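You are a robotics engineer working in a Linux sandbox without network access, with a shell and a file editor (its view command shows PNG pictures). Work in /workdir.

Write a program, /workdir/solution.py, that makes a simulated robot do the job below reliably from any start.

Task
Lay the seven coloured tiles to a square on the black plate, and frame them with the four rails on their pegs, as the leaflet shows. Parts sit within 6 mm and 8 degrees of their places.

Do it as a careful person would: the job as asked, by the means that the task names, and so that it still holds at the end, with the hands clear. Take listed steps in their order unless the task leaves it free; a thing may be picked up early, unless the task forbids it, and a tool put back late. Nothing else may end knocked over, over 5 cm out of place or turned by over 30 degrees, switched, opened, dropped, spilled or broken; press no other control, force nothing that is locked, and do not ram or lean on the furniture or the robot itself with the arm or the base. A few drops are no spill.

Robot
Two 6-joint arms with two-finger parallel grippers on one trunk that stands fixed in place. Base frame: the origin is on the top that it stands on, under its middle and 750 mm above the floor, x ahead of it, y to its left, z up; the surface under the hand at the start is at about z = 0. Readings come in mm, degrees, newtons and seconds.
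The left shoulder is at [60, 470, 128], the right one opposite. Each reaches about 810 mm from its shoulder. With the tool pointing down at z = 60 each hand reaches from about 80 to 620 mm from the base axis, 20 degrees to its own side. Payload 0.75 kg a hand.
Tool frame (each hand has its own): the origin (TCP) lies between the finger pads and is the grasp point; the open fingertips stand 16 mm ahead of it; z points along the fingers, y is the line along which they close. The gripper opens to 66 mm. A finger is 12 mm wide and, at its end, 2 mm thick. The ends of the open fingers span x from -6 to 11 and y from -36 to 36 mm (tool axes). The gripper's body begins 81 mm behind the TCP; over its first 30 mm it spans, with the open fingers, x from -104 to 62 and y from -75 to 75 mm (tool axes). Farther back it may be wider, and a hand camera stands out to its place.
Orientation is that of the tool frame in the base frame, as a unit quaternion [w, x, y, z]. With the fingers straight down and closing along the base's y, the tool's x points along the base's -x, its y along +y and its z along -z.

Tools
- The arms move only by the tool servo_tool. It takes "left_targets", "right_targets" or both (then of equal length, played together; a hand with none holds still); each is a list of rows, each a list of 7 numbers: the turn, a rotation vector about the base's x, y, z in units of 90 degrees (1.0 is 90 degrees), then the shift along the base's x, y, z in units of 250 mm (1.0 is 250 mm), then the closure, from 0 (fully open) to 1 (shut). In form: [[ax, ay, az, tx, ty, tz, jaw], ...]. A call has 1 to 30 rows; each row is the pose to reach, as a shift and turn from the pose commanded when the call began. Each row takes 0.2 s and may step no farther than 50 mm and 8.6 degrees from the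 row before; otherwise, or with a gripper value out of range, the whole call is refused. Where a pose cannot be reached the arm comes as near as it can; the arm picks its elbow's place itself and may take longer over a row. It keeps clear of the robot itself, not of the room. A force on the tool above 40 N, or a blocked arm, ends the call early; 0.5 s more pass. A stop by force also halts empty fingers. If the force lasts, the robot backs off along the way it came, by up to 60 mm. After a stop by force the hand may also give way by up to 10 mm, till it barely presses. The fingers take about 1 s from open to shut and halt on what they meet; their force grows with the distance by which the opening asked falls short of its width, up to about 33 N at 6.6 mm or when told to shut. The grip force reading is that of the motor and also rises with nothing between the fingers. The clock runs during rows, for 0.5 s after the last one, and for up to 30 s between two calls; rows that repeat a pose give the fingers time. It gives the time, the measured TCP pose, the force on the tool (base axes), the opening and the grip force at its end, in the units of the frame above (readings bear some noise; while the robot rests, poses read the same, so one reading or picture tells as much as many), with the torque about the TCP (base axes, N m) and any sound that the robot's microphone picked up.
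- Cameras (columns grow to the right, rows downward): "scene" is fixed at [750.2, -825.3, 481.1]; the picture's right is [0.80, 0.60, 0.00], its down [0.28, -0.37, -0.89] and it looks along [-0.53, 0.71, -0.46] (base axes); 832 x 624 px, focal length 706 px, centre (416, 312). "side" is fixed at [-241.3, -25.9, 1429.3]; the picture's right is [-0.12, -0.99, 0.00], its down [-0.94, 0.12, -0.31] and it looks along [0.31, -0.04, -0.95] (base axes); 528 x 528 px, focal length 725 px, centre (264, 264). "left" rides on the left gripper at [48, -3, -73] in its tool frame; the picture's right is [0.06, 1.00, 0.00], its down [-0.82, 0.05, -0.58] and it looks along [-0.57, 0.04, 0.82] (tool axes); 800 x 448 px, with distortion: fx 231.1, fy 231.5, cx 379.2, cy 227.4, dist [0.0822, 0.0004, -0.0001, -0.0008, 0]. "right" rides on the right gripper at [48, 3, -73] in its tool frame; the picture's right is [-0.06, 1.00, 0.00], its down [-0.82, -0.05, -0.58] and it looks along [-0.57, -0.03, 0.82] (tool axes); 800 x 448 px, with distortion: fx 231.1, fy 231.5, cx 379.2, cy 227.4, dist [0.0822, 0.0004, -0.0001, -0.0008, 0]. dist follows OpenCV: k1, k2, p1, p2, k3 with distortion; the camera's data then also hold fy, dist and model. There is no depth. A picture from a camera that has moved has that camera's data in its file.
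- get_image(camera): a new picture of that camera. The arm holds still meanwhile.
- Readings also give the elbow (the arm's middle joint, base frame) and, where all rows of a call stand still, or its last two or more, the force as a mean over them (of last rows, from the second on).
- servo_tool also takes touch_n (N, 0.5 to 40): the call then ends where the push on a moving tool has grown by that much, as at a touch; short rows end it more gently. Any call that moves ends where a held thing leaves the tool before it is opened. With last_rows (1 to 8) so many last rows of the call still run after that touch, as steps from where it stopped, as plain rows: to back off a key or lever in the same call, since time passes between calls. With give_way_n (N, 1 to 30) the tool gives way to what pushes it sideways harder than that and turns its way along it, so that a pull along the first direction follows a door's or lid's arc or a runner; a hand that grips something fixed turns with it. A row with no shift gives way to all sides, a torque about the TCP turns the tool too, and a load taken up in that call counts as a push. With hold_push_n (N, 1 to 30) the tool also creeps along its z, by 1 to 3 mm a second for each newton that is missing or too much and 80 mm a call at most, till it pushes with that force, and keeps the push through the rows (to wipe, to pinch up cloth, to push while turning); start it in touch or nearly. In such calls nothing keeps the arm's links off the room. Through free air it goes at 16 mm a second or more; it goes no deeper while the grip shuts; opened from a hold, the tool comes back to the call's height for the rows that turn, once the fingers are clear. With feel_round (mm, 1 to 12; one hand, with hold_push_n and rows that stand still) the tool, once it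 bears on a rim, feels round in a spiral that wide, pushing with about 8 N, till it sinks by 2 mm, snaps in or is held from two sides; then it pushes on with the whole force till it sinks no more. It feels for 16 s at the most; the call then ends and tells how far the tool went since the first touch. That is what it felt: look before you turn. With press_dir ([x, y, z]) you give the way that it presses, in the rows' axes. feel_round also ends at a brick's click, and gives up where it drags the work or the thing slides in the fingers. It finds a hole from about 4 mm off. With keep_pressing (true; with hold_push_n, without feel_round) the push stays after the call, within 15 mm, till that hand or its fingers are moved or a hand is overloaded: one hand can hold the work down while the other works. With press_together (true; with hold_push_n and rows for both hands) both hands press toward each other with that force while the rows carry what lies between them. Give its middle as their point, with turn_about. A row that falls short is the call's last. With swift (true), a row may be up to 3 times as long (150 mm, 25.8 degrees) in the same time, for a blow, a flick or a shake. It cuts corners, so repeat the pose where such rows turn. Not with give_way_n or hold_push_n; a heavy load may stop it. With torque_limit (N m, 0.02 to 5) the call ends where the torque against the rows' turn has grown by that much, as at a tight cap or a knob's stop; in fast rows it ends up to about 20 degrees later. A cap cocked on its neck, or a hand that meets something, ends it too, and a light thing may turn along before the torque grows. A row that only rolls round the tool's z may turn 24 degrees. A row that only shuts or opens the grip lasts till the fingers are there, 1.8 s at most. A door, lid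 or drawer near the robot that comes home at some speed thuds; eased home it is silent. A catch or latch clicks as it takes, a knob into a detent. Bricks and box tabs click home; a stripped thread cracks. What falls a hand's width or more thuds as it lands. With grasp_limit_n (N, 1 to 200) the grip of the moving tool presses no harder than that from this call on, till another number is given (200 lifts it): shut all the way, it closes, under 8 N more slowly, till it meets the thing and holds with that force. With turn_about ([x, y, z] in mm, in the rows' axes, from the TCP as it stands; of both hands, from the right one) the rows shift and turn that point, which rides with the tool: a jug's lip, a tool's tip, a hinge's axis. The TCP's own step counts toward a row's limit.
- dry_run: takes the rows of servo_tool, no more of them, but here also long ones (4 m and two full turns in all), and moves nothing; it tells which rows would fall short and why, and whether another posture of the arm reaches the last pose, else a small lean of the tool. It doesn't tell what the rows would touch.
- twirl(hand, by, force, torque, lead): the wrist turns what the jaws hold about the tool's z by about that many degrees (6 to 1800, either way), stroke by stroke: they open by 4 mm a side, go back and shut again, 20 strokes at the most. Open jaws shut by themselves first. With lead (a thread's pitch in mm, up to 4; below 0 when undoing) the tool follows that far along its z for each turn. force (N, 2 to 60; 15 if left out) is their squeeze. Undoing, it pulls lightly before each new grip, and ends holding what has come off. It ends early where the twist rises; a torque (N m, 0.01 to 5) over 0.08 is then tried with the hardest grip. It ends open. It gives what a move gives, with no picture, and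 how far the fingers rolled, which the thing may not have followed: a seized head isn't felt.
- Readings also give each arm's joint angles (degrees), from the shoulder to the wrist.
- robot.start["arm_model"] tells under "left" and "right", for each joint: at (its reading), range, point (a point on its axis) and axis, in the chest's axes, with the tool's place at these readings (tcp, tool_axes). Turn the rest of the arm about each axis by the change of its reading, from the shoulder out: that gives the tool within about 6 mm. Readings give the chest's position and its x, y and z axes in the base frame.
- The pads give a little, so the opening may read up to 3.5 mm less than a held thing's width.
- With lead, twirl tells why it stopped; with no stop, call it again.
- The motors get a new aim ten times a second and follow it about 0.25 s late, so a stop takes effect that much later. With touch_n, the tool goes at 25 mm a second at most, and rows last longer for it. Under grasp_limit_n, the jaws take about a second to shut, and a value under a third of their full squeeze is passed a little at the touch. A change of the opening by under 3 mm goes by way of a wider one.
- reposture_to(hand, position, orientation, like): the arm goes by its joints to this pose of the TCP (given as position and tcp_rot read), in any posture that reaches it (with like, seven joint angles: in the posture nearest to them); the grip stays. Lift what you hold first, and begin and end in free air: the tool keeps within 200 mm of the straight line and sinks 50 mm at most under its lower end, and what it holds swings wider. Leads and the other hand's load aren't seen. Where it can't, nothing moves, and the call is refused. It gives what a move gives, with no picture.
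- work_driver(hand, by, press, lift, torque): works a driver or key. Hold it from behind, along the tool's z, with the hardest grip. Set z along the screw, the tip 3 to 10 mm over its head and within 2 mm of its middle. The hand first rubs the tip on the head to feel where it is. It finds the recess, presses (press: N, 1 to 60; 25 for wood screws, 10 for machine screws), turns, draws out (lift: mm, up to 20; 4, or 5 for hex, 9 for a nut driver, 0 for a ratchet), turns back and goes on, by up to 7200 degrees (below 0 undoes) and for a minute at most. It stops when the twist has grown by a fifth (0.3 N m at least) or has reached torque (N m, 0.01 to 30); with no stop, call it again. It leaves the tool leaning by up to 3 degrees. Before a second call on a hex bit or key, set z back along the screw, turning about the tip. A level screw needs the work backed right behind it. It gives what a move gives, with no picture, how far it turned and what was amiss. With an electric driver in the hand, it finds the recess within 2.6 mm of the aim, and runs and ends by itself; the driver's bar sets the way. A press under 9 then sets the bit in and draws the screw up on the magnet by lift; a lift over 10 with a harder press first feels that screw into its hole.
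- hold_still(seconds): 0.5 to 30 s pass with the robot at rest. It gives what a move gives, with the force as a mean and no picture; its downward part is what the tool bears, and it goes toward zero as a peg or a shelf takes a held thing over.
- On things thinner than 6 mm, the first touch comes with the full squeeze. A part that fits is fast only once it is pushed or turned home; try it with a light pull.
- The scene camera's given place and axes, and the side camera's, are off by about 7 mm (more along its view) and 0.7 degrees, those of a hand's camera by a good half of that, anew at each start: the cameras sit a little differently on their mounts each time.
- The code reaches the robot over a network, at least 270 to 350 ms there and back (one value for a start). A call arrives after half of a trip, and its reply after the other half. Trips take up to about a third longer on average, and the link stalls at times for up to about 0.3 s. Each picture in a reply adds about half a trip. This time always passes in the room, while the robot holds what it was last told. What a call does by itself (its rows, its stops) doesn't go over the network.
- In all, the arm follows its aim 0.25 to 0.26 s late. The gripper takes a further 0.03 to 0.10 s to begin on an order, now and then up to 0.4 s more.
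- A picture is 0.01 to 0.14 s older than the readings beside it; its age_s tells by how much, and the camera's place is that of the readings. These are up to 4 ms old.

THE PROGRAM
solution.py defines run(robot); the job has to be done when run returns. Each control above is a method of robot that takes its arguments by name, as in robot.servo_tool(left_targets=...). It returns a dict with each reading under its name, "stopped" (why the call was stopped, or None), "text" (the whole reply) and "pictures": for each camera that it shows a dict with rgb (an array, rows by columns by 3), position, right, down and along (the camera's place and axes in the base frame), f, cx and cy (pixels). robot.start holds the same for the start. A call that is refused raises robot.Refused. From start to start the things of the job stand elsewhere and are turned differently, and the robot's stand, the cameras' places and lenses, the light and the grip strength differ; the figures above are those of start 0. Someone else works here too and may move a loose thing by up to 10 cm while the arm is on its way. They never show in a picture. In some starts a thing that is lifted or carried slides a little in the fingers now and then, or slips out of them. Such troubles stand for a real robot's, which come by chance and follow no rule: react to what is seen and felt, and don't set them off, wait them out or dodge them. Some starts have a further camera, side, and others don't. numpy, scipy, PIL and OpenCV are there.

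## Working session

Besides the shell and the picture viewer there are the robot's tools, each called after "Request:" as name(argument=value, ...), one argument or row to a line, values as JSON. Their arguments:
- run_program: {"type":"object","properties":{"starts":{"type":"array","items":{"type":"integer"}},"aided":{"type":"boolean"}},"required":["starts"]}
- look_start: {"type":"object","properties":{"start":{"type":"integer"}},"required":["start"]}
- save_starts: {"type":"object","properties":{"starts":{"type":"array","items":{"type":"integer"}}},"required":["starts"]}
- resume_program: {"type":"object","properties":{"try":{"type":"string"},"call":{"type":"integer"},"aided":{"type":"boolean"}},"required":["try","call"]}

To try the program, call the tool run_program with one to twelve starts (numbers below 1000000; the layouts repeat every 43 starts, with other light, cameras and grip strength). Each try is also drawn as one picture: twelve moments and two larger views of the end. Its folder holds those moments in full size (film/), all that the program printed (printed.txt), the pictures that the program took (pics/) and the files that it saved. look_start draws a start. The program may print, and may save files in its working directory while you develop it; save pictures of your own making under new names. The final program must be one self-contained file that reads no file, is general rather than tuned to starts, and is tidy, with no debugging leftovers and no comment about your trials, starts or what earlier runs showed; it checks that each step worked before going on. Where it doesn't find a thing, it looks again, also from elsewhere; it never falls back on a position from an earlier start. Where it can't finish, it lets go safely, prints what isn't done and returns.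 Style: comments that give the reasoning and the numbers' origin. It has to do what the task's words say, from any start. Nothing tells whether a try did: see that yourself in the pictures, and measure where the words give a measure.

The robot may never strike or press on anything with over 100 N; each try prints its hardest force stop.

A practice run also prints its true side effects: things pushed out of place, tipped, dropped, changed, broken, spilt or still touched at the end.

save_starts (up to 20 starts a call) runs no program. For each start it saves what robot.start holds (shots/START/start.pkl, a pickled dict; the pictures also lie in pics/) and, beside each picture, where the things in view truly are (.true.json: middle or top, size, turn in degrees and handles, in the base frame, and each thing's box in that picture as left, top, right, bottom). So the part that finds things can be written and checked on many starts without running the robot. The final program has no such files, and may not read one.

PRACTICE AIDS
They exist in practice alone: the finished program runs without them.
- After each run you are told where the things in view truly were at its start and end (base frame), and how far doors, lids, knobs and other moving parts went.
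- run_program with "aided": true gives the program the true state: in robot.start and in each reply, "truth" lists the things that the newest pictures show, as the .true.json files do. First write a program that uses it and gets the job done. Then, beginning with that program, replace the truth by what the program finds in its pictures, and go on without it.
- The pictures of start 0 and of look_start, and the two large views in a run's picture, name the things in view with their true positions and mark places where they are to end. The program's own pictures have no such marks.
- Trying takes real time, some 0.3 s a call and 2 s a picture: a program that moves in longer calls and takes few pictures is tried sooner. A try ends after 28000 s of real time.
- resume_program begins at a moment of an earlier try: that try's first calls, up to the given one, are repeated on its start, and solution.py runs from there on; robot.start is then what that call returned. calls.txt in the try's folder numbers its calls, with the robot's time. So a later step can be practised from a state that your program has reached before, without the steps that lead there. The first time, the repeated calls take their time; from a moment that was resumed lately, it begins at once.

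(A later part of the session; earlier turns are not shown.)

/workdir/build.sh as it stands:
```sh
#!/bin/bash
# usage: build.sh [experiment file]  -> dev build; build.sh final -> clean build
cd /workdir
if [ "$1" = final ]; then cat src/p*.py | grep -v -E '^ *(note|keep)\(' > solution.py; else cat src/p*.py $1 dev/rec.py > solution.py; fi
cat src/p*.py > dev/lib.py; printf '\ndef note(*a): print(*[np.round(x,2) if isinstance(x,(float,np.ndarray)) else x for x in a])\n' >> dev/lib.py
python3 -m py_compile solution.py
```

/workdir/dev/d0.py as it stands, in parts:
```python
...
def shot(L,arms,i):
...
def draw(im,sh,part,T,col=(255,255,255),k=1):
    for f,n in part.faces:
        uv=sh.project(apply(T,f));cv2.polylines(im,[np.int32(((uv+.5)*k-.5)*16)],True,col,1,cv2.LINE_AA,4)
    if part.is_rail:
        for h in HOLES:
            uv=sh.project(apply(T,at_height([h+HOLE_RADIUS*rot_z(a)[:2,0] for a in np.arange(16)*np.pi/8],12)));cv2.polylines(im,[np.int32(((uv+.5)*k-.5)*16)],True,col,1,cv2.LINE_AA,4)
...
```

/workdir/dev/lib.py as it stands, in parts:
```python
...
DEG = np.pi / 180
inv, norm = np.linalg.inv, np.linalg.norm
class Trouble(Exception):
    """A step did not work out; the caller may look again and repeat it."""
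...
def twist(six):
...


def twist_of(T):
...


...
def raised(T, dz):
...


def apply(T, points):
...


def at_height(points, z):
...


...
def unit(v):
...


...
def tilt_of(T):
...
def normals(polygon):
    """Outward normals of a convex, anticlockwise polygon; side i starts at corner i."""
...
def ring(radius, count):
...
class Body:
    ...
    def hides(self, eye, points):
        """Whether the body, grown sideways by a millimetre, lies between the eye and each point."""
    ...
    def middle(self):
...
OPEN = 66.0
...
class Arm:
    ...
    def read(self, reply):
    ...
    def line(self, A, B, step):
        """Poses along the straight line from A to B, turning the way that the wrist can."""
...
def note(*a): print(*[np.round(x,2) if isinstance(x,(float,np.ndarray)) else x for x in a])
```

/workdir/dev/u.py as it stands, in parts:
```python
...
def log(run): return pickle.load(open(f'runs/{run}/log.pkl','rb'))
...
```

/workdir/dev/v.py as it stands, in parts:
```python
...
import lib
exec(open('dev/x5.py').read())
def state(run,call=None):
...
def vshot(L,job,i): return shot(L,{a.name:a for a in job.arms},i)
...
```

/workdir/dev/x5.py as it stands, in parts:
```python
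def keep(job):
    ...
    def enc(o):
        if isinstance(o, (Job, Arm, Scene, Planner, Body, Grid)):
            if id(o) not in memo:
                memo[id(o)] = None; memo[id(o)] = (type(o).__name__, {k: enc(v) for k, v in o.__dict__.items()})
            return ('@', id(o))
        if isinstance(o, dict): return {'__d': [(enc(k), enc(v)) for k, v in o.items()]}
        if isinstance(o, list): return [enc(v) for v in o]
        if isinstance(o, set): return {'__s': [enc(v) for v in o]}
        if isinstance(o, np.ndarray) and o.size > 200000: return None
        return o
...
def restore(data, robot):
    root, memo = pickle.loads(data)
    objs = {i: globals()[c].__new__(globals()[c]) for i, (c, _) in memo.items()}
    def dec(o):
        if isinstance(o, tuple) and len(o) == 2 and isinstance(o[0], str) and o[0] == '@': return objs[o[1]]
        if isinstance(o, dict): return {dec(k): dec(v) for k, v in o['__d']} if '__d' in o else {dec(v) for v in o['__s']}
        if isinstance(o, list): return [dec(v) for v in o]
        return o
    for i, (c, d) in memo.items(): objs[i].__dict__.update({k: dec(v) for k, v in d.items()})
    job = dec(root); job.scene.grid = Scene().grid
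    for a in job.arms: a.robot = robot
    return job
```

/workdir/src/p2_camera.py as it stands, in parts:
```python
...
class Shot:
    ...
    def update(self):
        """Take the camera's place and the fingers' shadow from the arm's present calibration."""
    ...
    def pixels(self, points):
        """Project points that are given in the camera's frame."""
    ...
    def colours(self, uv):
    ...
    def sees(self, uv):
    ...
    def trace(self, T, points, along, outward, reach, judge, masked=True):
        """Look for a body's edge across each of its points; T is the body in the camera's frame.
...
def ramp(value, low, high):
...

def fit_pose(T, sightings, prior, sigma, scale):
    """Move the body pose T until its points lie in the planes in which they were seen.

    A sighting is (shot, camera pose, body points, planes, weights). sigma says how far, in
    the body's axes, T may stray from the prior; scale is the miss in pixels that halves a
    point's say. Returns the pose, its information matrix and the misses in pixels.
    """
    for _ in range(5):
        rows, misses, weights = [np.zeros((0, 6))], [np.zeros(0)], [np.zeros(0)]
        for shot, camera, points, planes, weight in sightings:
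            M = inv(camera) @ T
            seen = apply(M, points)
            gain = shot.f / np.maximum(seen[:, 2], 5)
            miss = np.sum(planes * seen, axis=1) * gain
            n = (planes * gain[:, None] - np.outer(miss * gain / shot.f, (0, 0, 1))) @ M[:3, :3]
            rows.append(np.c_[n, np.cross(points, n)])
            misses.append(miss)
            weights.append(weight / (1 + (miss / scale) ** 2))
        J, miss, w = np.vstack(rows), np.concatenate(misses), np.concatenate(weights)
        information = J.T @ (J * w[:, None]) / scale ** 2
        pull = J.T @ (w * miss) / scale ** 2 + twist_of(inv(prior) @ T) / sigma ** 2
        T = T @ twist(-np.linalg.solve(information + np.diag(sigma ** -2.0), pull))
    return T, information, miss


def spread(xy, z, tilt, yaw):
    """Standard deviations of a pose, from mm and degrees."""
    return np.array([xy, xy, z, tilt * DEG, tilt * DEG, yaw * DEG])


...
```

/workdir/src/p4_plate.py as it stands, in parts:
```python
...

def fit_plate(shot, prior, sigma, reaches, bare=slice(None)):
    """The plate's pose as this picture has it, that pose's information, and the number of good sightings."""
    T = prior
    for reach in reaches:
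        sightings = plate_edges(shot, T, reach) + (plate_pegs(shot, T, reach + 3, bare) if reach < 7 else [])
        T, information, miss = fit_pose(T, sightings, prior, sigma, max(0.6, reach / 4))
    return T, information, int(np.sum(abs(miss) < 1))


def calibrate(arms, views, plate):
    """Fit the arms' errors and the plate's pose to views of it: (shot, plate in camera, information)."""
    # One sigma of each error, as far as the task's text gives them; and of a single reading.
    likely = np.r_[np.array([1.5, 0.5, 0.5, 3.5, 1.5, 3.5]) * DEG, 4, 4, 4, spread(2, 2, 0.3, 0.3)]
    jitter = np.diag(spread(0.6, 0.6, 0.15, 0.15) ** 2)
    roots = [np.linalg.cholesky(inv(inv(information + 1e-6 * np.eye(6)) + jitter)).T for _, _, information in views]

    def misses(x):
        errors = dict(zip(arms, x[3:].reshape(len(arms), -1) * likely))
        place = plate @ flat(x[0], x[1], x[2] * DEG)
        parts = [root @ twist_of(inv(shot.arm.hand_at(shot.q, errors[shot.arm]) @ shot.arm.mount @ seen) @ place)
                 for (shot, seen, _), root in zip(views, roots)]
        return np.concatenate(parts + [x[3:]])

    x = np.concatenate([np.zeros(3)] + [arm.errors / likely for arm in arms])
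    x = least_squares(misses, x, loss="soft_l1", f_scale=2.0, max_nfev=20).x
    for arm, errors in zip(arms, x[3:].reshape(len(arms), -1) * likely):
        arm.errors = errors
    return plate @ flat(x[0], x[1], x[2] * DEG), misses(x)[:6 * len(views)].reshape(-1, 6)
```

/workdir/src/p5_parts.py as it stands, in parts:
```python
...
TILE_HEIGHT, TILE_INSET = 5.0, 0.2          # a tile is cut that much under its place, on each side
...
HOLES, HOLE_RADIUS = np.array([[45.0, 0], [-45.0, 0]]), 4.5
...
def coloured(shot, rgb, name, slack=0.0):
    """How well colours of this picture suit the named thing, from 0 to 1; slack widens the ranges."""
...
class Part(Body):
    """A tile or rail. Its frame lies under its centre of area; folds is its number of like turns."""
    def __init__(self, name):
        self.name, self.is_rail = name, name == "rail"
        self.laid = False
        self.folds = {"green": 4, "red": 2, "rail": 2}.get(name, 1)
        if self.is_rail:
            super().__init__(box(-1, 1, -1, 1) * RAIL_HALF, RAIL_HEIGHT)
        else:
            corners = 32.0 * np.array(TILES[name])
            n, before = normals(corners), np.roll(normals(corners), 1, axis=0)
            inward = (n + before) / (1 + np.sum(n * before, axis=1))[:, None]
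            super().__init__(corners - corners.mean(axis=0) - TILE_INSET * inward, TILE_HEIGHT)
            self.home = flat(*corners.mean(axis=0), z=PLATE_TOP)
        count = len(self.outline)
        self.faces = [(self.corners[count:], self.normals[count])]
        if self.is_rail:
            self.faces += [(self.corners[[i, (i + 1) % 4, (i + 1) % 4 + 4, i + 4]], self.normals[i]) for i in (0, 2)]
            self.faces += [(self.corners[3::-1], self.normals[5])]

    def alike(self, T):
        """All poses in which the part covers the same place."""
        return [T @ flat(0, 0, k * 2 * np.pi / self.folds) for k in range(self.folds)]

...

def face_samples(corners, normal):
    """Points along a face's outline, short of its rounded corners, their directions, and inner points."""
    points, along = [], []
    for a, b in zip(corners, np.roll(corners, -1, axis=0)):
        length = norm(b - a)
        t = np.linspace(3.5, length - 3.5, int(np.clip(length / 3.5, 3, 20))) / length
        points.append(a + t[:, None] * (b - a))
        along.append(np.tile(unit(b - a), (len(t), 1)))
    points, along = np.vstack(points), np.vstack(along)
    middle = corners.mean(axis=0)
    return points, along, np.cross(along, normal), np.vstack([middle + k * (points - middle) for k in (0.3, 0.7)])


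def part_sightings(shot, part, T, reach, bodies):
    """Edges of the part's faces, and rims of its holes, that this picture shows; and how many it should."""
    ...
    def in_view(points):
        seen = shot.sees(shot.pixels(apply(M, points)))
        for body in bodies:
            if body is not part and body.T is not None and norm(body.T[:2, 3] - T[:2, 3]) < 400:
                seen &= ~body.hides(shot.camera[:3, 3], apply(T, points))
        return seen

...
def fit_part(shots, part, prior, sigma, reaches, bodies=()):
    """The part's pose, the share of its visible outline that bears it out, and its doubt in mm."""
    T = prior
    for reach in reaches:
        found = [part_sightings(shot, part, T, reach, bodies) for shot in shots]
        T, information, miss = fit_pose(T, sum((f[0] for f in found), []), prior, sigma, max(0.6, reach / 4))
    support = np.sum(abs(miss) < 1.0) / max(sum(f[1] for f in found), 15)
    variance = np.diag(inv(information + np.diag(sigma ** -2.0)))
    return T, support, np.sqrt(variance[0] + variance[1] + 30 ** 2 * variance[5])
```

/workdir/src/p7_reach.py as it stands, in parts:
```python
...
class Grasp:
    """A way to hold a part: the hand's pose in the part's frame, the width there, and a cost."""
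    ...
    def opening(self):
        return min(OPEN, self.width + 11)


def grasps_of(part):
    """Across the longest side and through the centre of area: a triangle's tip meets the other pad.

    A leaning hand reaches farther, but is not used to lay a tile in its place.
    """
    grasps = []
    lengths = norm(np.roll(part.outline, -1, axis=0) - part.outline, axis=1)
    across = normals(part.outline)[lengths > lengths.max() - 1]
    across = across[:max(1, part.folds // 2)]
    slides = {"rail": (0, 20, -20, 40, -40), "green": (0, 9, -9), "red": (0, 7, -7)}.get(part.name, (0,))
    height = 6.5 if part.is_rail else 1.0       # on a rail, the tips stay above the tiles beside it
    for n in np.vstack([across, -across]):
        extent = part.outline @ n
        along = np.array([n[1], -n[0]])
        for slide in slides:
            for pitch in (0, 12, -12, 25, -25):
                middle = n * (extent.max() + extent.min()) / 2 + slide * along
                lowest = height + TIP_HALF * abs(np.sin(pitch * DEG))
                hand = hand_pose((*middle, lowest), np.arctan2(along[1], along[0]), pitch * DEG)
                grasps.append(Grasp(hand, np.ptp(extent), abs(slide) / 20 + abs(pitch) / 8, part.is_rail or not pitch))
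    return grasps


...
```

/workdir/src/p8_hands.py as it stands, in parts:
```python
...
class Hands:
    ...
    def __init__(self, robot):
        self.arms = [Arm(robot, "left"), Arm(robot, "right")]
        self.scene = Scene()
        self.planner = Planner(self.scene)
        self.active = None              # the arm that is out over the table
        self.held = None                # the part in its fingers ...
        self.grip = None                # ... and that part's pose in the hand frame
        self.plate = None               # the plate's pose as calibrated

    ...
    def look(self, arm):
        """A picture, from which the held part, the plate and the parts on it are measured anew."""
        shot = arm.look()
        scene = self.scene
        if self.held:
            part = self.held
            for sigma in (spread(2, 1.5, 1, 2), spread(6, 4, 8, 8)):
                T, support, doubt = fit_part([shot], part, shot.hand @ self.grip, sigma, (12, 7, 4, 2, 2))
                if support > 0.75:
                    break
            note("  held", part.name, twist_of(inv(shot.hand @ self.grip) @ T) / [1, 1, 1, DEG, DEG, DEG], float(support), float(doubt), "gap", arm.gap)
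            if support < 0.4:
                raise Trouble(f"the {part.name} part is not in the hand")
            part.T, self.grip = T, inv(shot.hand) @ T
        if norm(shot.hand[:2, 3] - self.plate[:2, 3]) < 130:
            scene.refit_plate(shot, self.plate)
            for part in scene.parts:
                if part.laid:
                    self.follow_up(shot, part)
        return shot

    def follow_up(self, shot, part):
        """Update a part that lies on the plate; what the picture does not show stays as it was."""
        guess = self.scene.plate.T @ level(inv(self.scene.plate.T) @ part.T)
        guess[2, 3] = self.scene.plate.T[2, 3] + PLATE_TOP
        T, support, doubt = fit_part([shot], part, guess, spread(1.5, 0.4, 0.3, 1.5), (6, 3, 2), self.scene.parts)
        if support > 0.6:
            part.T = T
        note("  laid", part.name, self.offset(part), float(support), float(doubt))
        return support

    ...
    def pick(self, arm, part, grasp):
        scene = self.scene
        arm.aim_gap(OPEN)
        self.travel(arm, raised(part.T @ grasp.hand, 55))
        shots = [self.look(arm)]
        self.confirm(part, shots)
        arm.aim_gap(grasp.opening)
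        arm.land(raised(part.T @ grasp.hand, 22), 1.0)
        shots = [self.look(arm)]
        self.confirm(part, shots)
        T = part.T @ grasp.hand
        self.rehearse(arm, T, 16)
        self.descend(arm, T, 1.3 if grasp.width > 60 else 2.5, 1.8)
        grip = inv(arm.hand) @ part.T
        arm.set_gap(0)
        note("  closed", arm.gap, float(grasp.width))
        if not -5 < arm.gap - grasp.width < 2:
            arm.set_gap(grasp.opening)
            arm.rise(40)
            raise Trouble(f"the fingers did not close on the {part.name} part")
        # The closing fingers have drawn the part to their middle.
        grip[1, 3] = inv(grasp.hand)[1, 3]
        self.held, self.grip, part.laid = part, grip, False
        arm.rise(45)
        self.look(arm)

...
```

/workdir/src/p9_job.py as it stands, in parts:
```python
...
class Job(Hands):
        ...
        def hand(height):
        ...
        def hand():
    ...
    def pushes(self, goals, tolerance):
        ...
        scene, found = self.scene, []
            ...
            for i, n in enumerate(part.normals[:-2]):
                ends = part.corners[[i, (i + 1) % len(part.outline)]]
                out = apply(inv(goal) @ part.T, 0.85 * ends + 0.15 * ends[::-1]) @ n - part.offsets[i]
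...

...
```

View /workdir/v/a.png

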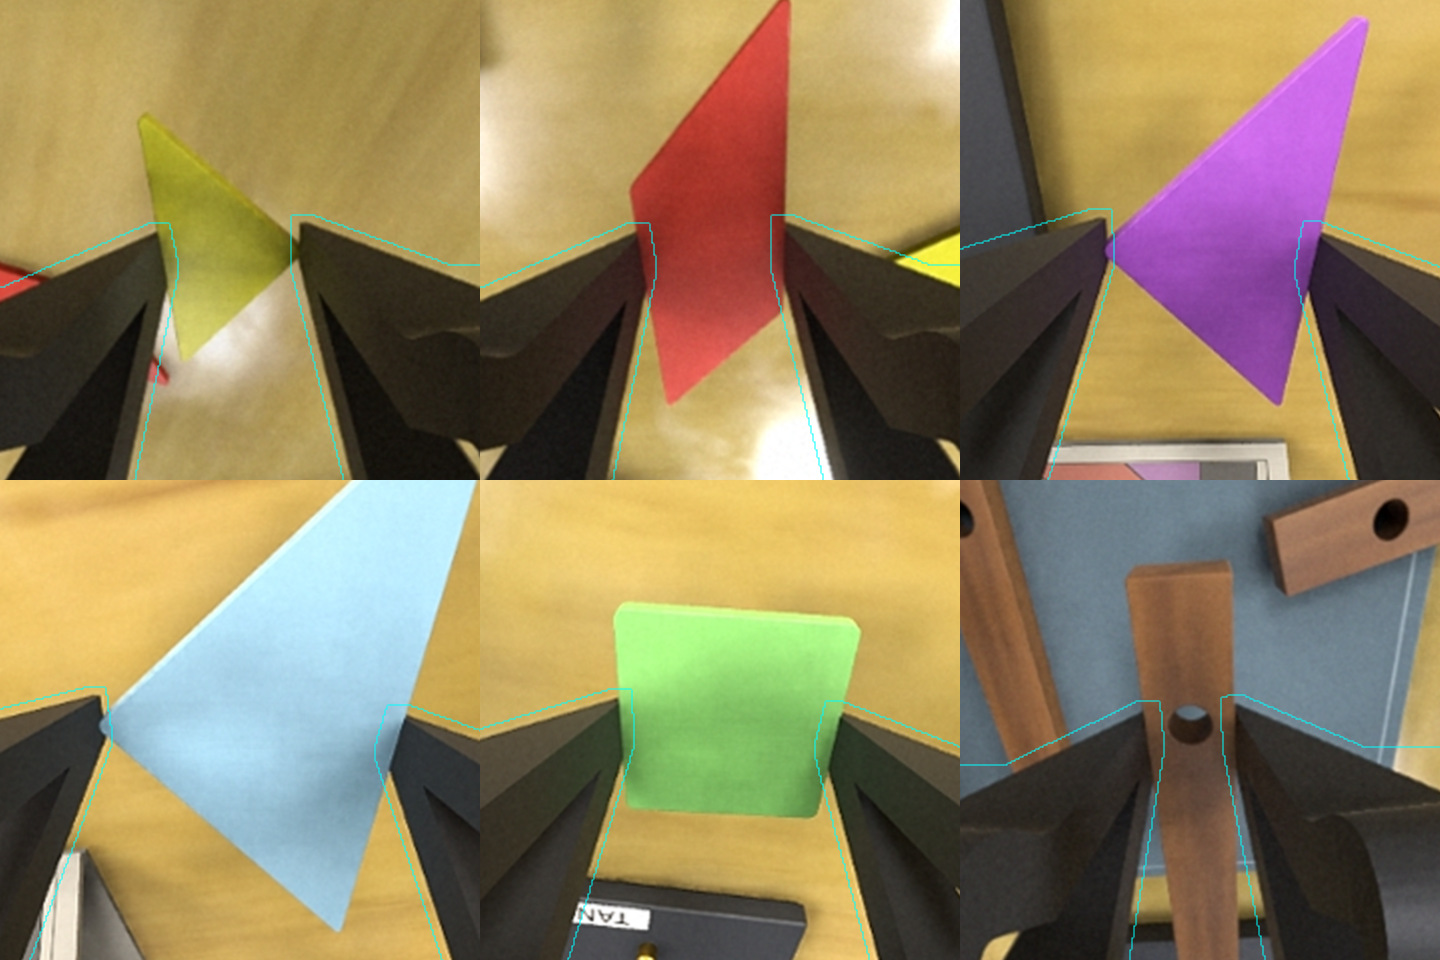

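```bash
cd /workdir && python3 - <<'EOF'
p='src/p5_parts.py';s=open(p).read()
a=s.index('        count = len(self.outline)');b=s.index('    def alike')
s=s[:a]+'''            # The corners are rounded, which matters where a tip comes near a peg.
            sides = unit(np.roll(self.outline, -1, axis=0) - self.outline)
            blunt = np.vstack([self.outline + 1.5 * sides, self.outline - 1.5 * np.roll(sides, 1, axis=0)])
            self.corners = np.vstack([at_height(blunt, 0), at_height(blunt, TILE_HEIGHT)])
        points, sides = [], []
        for i, (a, b) in enumerate(zip(self.outline, np.roll(self.outline, -1, axis=0))):
            length = norm(b - a)
            for t in np.linspace(3.5, length - 3.5, int(np.clip(length / 3.5, 3, 20))) / length:
                points.append(a + t * (b - a))
                sides.append(i)
        self.samples, self.sample_sides = np.array(points), np.array(sides)

'''+s[b:]
a=s.index('def face_samples')
s=s[:a]+'''def part_sightings(shot, part, T, reach, bodies, lifted):
    """The edges of the part, and rims of its holes, that this picture shows; and how many it should.

    A lying tile's sides are in shade, so its top face stands out. A rail's or a lifted
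    tile's are nearly as bright as the top, and there the silhouette is the clear line.
    """
    M = inv(shot.camera) @ T
    facing = part.normals @ inv(M)[:3, 3] - part.offsets > 0
    silhouette = lifted or part.is_rail

    def in_view(points):
        seen = shot.sees(shot.pixels(apply(M, points)))
        for body in bodies:
            if body is not part and body.T is not None and norm(body.T[:2, 3] - T[:2, 3]) < 400:
                seen &= ~body.hides(shot.camera[:3, 3], apply(T, points))
        return seen

    points, outward = [], []
    for face, z in ((-2, part.height), (-1, 0.0)):
        chosen = facing[part.sample_sides] != facing[face] if silhouette else np.full(len(part.samples), z > 0)
        points.append(at_height(part.samples[chosen], z))
        outward.append(part.normals[part.sample_sides[chosen]] + silhouette * part.normals[face])
    points, outward = np.vstack(points), np.vstack(outward)
    keep = in_view(points)
    points, outward, wanted = points[keep], outward[keep], keep.sum()
    inner = at_height(np.vstack([0.3 * part.samples, 0.7 * part.samples]), part.height / (1 + (T[2, 2] < 0.9)))
    inner = inner[in_view(inner)]
    if not wanted or len(inner) < 4:
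        return [], wanted
    rgb = shot.colours(shot.pixels(apply(M, inner))[None])[0]
    rgb = rgb[coloured(shot, rgb, part.name, slack=float(reach < 7 or lifted)) > 0.5]
    if len(rgb) < 0.25 * len(inner):
        return [], wanted
    own = np.median(rgb, axis=0)

    def same(rgb, lenient=False):
        light = (rgb.sum(axis=-1) + 10) / (own.sum() + 10)
        cast = norm(rgb / light[..., None] - own, axis=-1) / norm(own)
        return ramp(abs(np.log(light)) - 0.45 * lenient, 0.4, 0.15) * ramp(cast - 0.06 * lenient, 0.14, 0.06)

    def along(outward):
        return np.cross((0, 0, 1), outward)

    index, planes, _ = shot.trace(M, points, along(outward), outward, reach,
                                  lambda a, b: same(a, silhouette) * (1 - 0.65 * same(b)))
    sightings = [(shot, shot.camera, points[index], planes, np.full(len(index), 0.5))]
    eye = inv(M)[:3, 3]
    if part.is_rail and reach < 7 and norm(eye) < 260 and abs(eye[2] - part.height / 2) > 0.5 * norm(eye):
        outward = np.tile(at_height(ring(1, 10), 0), (2, 1))
        points = at_height(np.repeat(HOLES, 10, axis=0), part.height * facing[-2]) + HOLE_RADIUS * outward
        keep = in_view(points)
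        points, outward = points[keep], outward[keep]
        index, planes, count = shot.trace(M, points, along(outward), outward, min(reach, 4),
                                          lambda a, b: same(b) * (1 - same(a)))
        sightings.append((shot, shot.camera, points[index], planes, np.full(len(index), 1.0)))
        wanted += count
    return sightings, wanted


def fit_part(shots, part, prior, doubt, reaches, bodies=(), lifted=False):
    """The part's pose, the share of its visible outline that bears it out, and what doubt remains, in mm."""
    T = prior
    for reach in reaches:
        found = [part_sightings(shot, part, T, reach, bodies, lifted) for shot in shots]
        T, information, miss = fit_pose(T, sum((f[0] for f in found), []), prior, doubt, max(0.6, reach / 4))
    support = np.sum(abs(miss) < 1.0) / max(sum(f[1] for f in found), 15)
    variance = np.diag(inv(information + inv(doubt)))
    return T, support, np.sqrt(variance[0] + variance[1] + 30 ** 2 * variance[5])
'''
open(p,'w').write(s)

p='src/p2_camera.py';s=open(p).read()
s=s.replace("def fit_pose(T, sightings, prior, sigma, scale):","def fit_pose(T, sightings, prior, doubt, scale):")
s=s.replace("""sigma says how far, in
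    the body's axes, T may stray from the prior; scale""","""doubt is the prior's
    covariance, in the body's axes; scale""")
s=s.replace("twist_of(inv(prior) @ T) / sigma ** 2","inv(doubt) @ twist_of(inv(prior) @ T)").replace("np.diag(sigma ** -2.0)","inv(doubt)")
s=s.replace('''    """Standard deviations of a pose, from mm and degrees."""
    return np.array([xy, xy, z, tilt * DEG, tilt * DEG, yaw * DEG])''','''    """A pose's covariance, from standard deviations in mm and degrees."""
    return np.diag([xy, xy, z, tilt * DEG, tilt * DEG, yaw * DEG]) ** 2''')
open(p,'w').write(s)
p='src/p4_plate.py';s=open(p).read()
s=s.replace("def fit_plate(shot, prior, sigma,","def fit_plate(shot, prior, doubt,").replace("prior, sigma, max","prior, doubt, max")
s=s.replace("4, 4, 4, spread(2, 2, 0.3, 0.3)]","4, 4, 4, 2, 2, 2, [0.3 * DEG] * 3]").replace("np.diag(spread(0.6, 0.6, 0.15, 0.15) ** 2)","spread(0.6, 0.6, 0.15, 0.15)")
open(p,'w').write(s)

p='src/p7_reach.py';s=open(p).read()
s=s.replace("extent = part.outline @ n","extent = part.corners[:, :2] @ n").replace("for body in bodies:\n            depth","for body in bodies:\n            depth")
s=s.replace('''        return min(OPEN, self.width + 11)
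''','''        return min(OPEN, self.width + 11)

    def aligned(self, grip):
        """The nearest pose in the hand that flat pads allow: slid along them, or turned between them."""
        return twist(twist_of(grip @ self.hand) * (1, 0, 1, 0, 1, 0)) @ inv(self.hand)

    def doubt(self, slide, swing):
        """Covariance of the held part's pose, in its own axes, if it may have slid and swung so far."""
        R, p = self.hand[:3, :3], self.hand[:3, 3]
        change = np.block([[R, np.cross(p, R.T).T], [np.zeros((3, 3)), R]])
        return change @ np.diag([slide, 0.2, slide, 0.3 * DEG, swing * DEG, 0.3 * DEG]) ** 2 @ change.T
''')
open(p,'w').write(s)

p='src/p8_hands.py';s=open(p).read()
a=s.index('        if self.held:\n            part = self.held');b=s.index('        if norm(shot.hand[:2, 3] - self.plate')
s=s[:a]+'''        if self.held:
            self.feel(arm)
            part, prior = self.held, shot.hand @ self.grasp.aligned(self.grip)
            fits = [fit_part([shot], part, prior, self.grasp.doubt(slide, swing), reaches, lifted=True)
                    for slide, swing, reaches in ((1.5, 0.7, (6, 4, 2, 2)), (6, 10, (20, 14, 8, 4, 2, 2)))]
            T, support, doubt = fits[fits[1][1] > fits[0][1] + 0.1]
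            note("  held", part.name, twist_of(self.grasp.hand @ inv(shot.hand) @ T) / [1, 1, 1, DEG, DEG, DEG], float(fits[0][1]), float(fits[1][1]), float(doubt), "gap", arm.gap)
            if support > 0.4:
                self.grip = inv(shot.hand) @ T
            part.T = shot.hand @ self.grip
'''+s[b:]
s=s.replace('''    def follow_up(''','''    def feel(self, arm):
        """Check that the held part is still between the fingers."""
        if self.held and arm.gap < self.grasp.width - 6:
            part, self.held = self.held, None
            part.T = None
            raise Trouble(f"the {part.name} part slipped out of the fingers")

    def follow_up(''')
s=s.replace('''        # The closing fingers have drawn the part to their middle.
        grip[1, 3] = inv(grasp.hand)[1, 3]
        self.held, self.grip, part.laid = part, grip, False''','''        self.held, self.grasp, self.grip, part.laid = part, grasp, grasp.aligned(grip), False''')
s=s.replace('''        self.grip = None                # ... and''','''        self.grasp = None               # ... how it was taken ...
        self.grip = None                # ... and''')
open(p,'w').write(s)
p='src/p9_job.py';s=open(p).read()
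s=s.replace("part.corners[[i, (i + 1) % len(part.outline)]]","at_height(part.outline[[i, (i + 1) % len(part.outline)]], 0)")
open(p,'w').write(s)
p='dev/d0.py';s=open(p).read()
s=s.replace("for f,n in part.faces:","for f in (at_height(part.outline,part.height),at_height(part.outline,0))[:1+part.is_rail]:")
open(p,'w').write(s)
p='dev/x5.py';s=open(p).read()
s=s.replace("Body, Grid))","Body, Grid, Grasp))").replace("    for a in job.arms: a.robot = robot\n","""    for a in job.arms: a.robot = robot
    for p in job.scene.parts:
        fresh = Part(p.name).__dict__
        p.__dict__.update({k: v for k, v in fresh.items() if k not in p.__dict__ or k in ('corners', 'outline', 'offsets', 'samples')})
    job.__dict__.update({k: v for k, v in getattr(Job, 'DEFAULTS', {}).items() if k not in job.__dict__})
""")
open(p,'w').write(s)
EOF
./build.sh dev/x5.py
cat > dev/v1.py <<'EOF'
from v import *
job=state('015_start36');L=log('016_start36');ims=[]
print(L[152][2]['stopped'],L[152][2]['text'][-200:])
for I,n in (((134,136,138),'yellow'),((151,),'red'),((187,189,191),'purple'),((169,171),'blue'),((205,207),'green'),((10,12,28,46,48,63,65,67,98,116),'rail')):
  for i in I:
    sh=vshot(L,job,i);p=Part(n)
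    G=[g for g in grasps_of(p)]
    if n=='rail': G+=[Grasp(raised(g.hand,-4.5),18,0,1) for g in G]
    r=[(fit_part([sh],p,sh.hand@inv(g.hand),g.doubt(1.5,.7),(6,4,2,2),lifted=True),g) for g in G if abs(tilt_of(g.hand)-tilt_of(sh.hand))<.1]
    (T,sup,d),g=max(r,key=lambda x:x[0][1]);T2,sup2,d2=fit_part([sh],p,sh.hand@inv(g.hand),g.doubt(6,10),(20,14,8,4,2,2),lifted=True)
    print(i,n,twist_of(g.hand@inv(sh.hand)@T)/[1,1,1,DEG,DEG,DEG],'%.2f %.2f'%(sup,d),twist_of(g.hand@inv(sh.hand)@T2)/[1,1,1,DEG,DEG,DEG],'%.2f %.2f'%(sup2,d2),'w %.1f gap %.1f'%(g.width,sh.gap))
EOF
python3 dev/v1.py; python3 dev/d5.py | tail -32 | cut -c1-100
```

```text
stopped in row 4 (right hand): the held thing left the tool; the commanded pose is now the measured one est position: [-0.1, 0.1, 128.2]
chest axes: [[1.0, 0.0, 0.0], [0.0, 1.0, 0.0], [0.0, 0.0, 1.0]]
stopped in row 4 (right hand): the held thing left the tool; the commanded pose is now the measured one
134 yellow [-0.79  0.55 -0.55 -0.03 -0.47 -0.04] 1.00 0.30 [-0.63  0.41 -0.22 -0.01 -2.33 -0.12] 1.00 0.39 w 30.5 gap 30.0
136 yellow [-0.87  0.54 -0.68 -0.03 -0.52  0.02] 1.00 0.31 [-0.72  0.37 -0.33 -0.01 -2.7  -0.08] 1.00 0.40 w 30.5 gap 30.0
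138 yellow [-0.9   0.49 -0.84 -0.03 -0.64  0.13] 1.00 0.32 [-0.64  0.28 -0.41  0.   -3.22  0.04] 0.91 0.41 w 30.5 gap 30.0
151 red [ 0.11  0.43 -0.54 -0.09 -0.01 -0.25] 1.00 0.19 [ 0.12  0.44 -0.52 -0.2  -0.01 -0.23] 1.00 0.20 w 31.6 gap 30.2
187 purple [-0.15 -0.84 -0.41  0.33 -0.28  0.24] 1.00 0.18 [-0.17 -0.82 -0.36  0.53 -0.52  0.28] 1.00 0.19 w 43.7 gap 43.2
189 purple [-0.15 -0.84 -0.41  0.33 -0.29  0.24] 1.00 0.18 [-0.17 -0.81 -0.36  0.55 -0.55  0.28] 1.00 0.19 w 43.7 gap 43.2
191 purple [-0.16 -0.86 -0.43  0.33 -0.29  0.25] 1.00 0.18 [-0.18 -0.83 -0.38  0.56 -0.55  0.3 ] 1.00 0.19 w 43.7 gap 43.2
169 blue [-0.66 -0.43 -0.73 -0.1  -0.41 -0.11] 1.00 0.15 [-0.68 -0.41 -0.71 -0.13 -0.54 -0.09] 1.00 0.16 w 62.5 gap 61.8
171 blue [-0.66 -0.44 -0.74 -0.1  -0.42 -0.11] 1.00 0.15 [-0.68 -0.42 -0.73 -0.14 -0.53 -0.09] 1.00 0.16 w 62.5 gap 61.8
205 green [-0.88 -0.76 -0.56 -0.09  0.14 -0.09] 1.00 0.20 [-0.89 -0.77 -0.53 -0.17  0.22 -0.09] 1.00 0.21 w 44.9 gap 43.5
207 green [-0.87 -0.74 -0.58 -0.1   0.15 -0.08] 1.00 0.20 [-0.88 -0.75 -0.56 -0.21  0.26 -0.08] 1.00 0.21 w 44.9 gap 43.5
10 rail [-0.07  0.04  0.06 -0.02  0.23 -0.01] 0.96 0.17 [ 0.07  0.03  0.13 -0.02  0.3  -0.02] 0.94 0.16 w 18.0 gap 17.0
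12 rail [-0.06  0.05  0.06 -0.02  0.23 -0.01] 0.96 0.16 [ 0.09  0.03  0.15 -0.02  0.27 -0.02] 0.96 0.16 w 18.0 gap 16.7
28 rail [ 0.48  0.03  0.86 -0.01  0.05 -0.08] 0.98 0.13 [ 0.49  0.03  0.91 -0.01  0.02 -0.08] 0.98 0.13 w 18.0 gap 16.7
46 rail [ 0.94  0.16 -0.85 -0.01 -0.06 -0.2 ] 0.98 0.21 [ 0.93  0.16 -0.89 -0.01 -0.04 -0.2 ] 0.98 0.21 w 18.0 gap 17.0
48 rail [ 0.96  0.13 -0.85  0.   -0.06 -0.2 ] 0.97 0.21 [ 0.95  0.14 -0.88  0.   -0.04 -0.19] 0.97 0.22 w 18.0 gap 17.0
63 rail [ 0.44  0.18  0.24 -0.02  0.21 -0.19] 0.95 0.20 [ 0.43  0.18  0.23 -0.02  0.22 -0.2 ] 0.95 0.20 w 18.0 gap 17.0
65 rail [ 0.28  0.19  4.42 -0.01  0.37 -0.2 ] 1.00 0.20 [ 0.39  0.19  4.63 -0.01  0.25 -0.2 ] 1.00 0.20 w 18.0 gap 17.0
67 rail [ 0.3   0.18  4.45 -0.02  0.35 -0.19] 1.00 0.20 [ 0.4   0.18  4.67 -0.02  0.23 -0.19] 1.00 0.20 w 18.0 gap 17.0
98 rail [-0.75  0.02 -0.21  0.    0.1   0.04] 0.94 0.31 [-0.83  0.03 -0.27  0.    0.14  0.04] 0.96 0.33 w 18.0 gap 16.7
116 rail [-0.04  0.04 -1.7   0.01  0.07 -0.11] 0.98 0.29 [-0.08  0.04 -1.75  0.01  0.09 -0.1 ] 0.98 0.32 w 18.0 gap 17.6
start16 124 rail 0.64 sup 0.82 doubt 0.63 [-10.24   0.64   9.47] tilt 0.6/7 0.01s
start16 126 rail 0.91 sup 1.00 doubt 0.15 [-9.11  0.09 -0.72] tilt 1.0/0 0.01s
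start36 126 rail 0.87 sup 0.99 doubt 0.18 [ 1.81  1.45 -1.58] tilt 0.4/0 0.01s
start36 130 rail 0.73 sup 0.44 doubt 1.47 [29.61  8.15 12.04] tilt 1.1/6 0.01s
start45 93 green 0.28 sup 0.73 doubt 0.29 [ 0.08  1.93 -1.81] tilt 0.0/0 0.01s
start45 128 rail 0.79 sup 0.78 doubt 0.21 [ 2.94  3.26 -1.15] tilt 0.9/0 0.01s
start45 130 rail 0.50 sup 1.00 doubt 0.30 [ 3.26  2.74 -0.1 ] tilt 0.1/0 0.01s
start29 89 rail 0.72 sup 0.61 doubt 6.00 [-3.91 -5.99 -1.15] tilt 0.3/0 0.01s
start29 128 rail 0.67 sup 1.00 doubt 0.62 [-3.19 -2.09 -0.82] tilt 0.2/0 0.01s
start14 126 rail 0.87 sup 1.00 doubt 0.20 [ 6.77  6.   -1.17] tilt 0.2/0 0.01s
start14 128 rail 0.91 sup 1.00 doubt 0.20 [ 6.69  6.34 -1.51] tilt 0.2/0 0.01s
start23 124 rail 0.69 sup 0.65 doubt 1.26 [ 2.86  5.76 -0.31] tilt 0.3/0 0.01s
start23 128 rail 0.60 sup 0.52 doubt 0.35 [ 1.68  5.47 11.23] tilt 0.8/21 0.01s
start23 130 rail 0.59 sup 0.98 doubt 0.65 [-0.54  2.7  -1.06] tilt 0.1/0 0.01s
start6 95 green 0.50 sup 0.77 doubt 0.30 [ 0.4   1.84 -2.34] tilt 0.1/0 0.01s
start6 124 rail 0.79 sup 0.71 doubt 0.20 [-2.92  0.65 -1.15] tilt 1.3/0 0.01s
start6 128 rail 0.72 sup 0.96 doubt 0.21 [-5.24  2.03  0.01] tilt 0.7/0 0.01s
start24 131 rail 0.06 sup 0.00 doubt 9.05 [ 6. -6.  0.] tilt 0.0/0 0.00s
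start24 133 rail 0.00 sup 0.00 doubt 9.05 [-100. -100.    0.] tilt 0.0/0 0.00s
start24 135 red 0.00 sup 0.00 doubt 9.05 [-100. -100.    0.] tilt 0.0/0 0.00s
start24 137 rail 0.00 sup 0.00 doubt 9.05 [-100. -100.    6.] tilt 0.0/90 0.00s
start13 124 rail 0.76 sup 0.95 doubt 0.19 [-0.42 -0.82 -0.74] tilt 0.4/0 0.01s
start13 126 rail 0.70 sup 1.00 doubt 0.18 [-0.59 -1.16 -2.37] tilt 0.4/0 0.01s
start13 128 rail 0.69 sup 0.65 doubt 0.75 [-8.66 -0.91 15.95] tilt 0.1/39 0.01s
pink 6 [-1.9  1. ] [0.77 0.01]
blue 4 [-1.49  1.  ] [0.91 0.  ]
yellow 8 [-1.42  1.  ] [0.81 0.  ]
orange 8 [-1.91  1.  ] [0.57 0.  ]
red 8 [-1.44  1.  ] [0.6  0.02]
purple 11 [-1.81  1.  ] [0.9 0. ]
green 9 [-1.85  1.  ] [0.56 0.11]
rail 13 [-1.15  0.99] [0.6  0.09]
```

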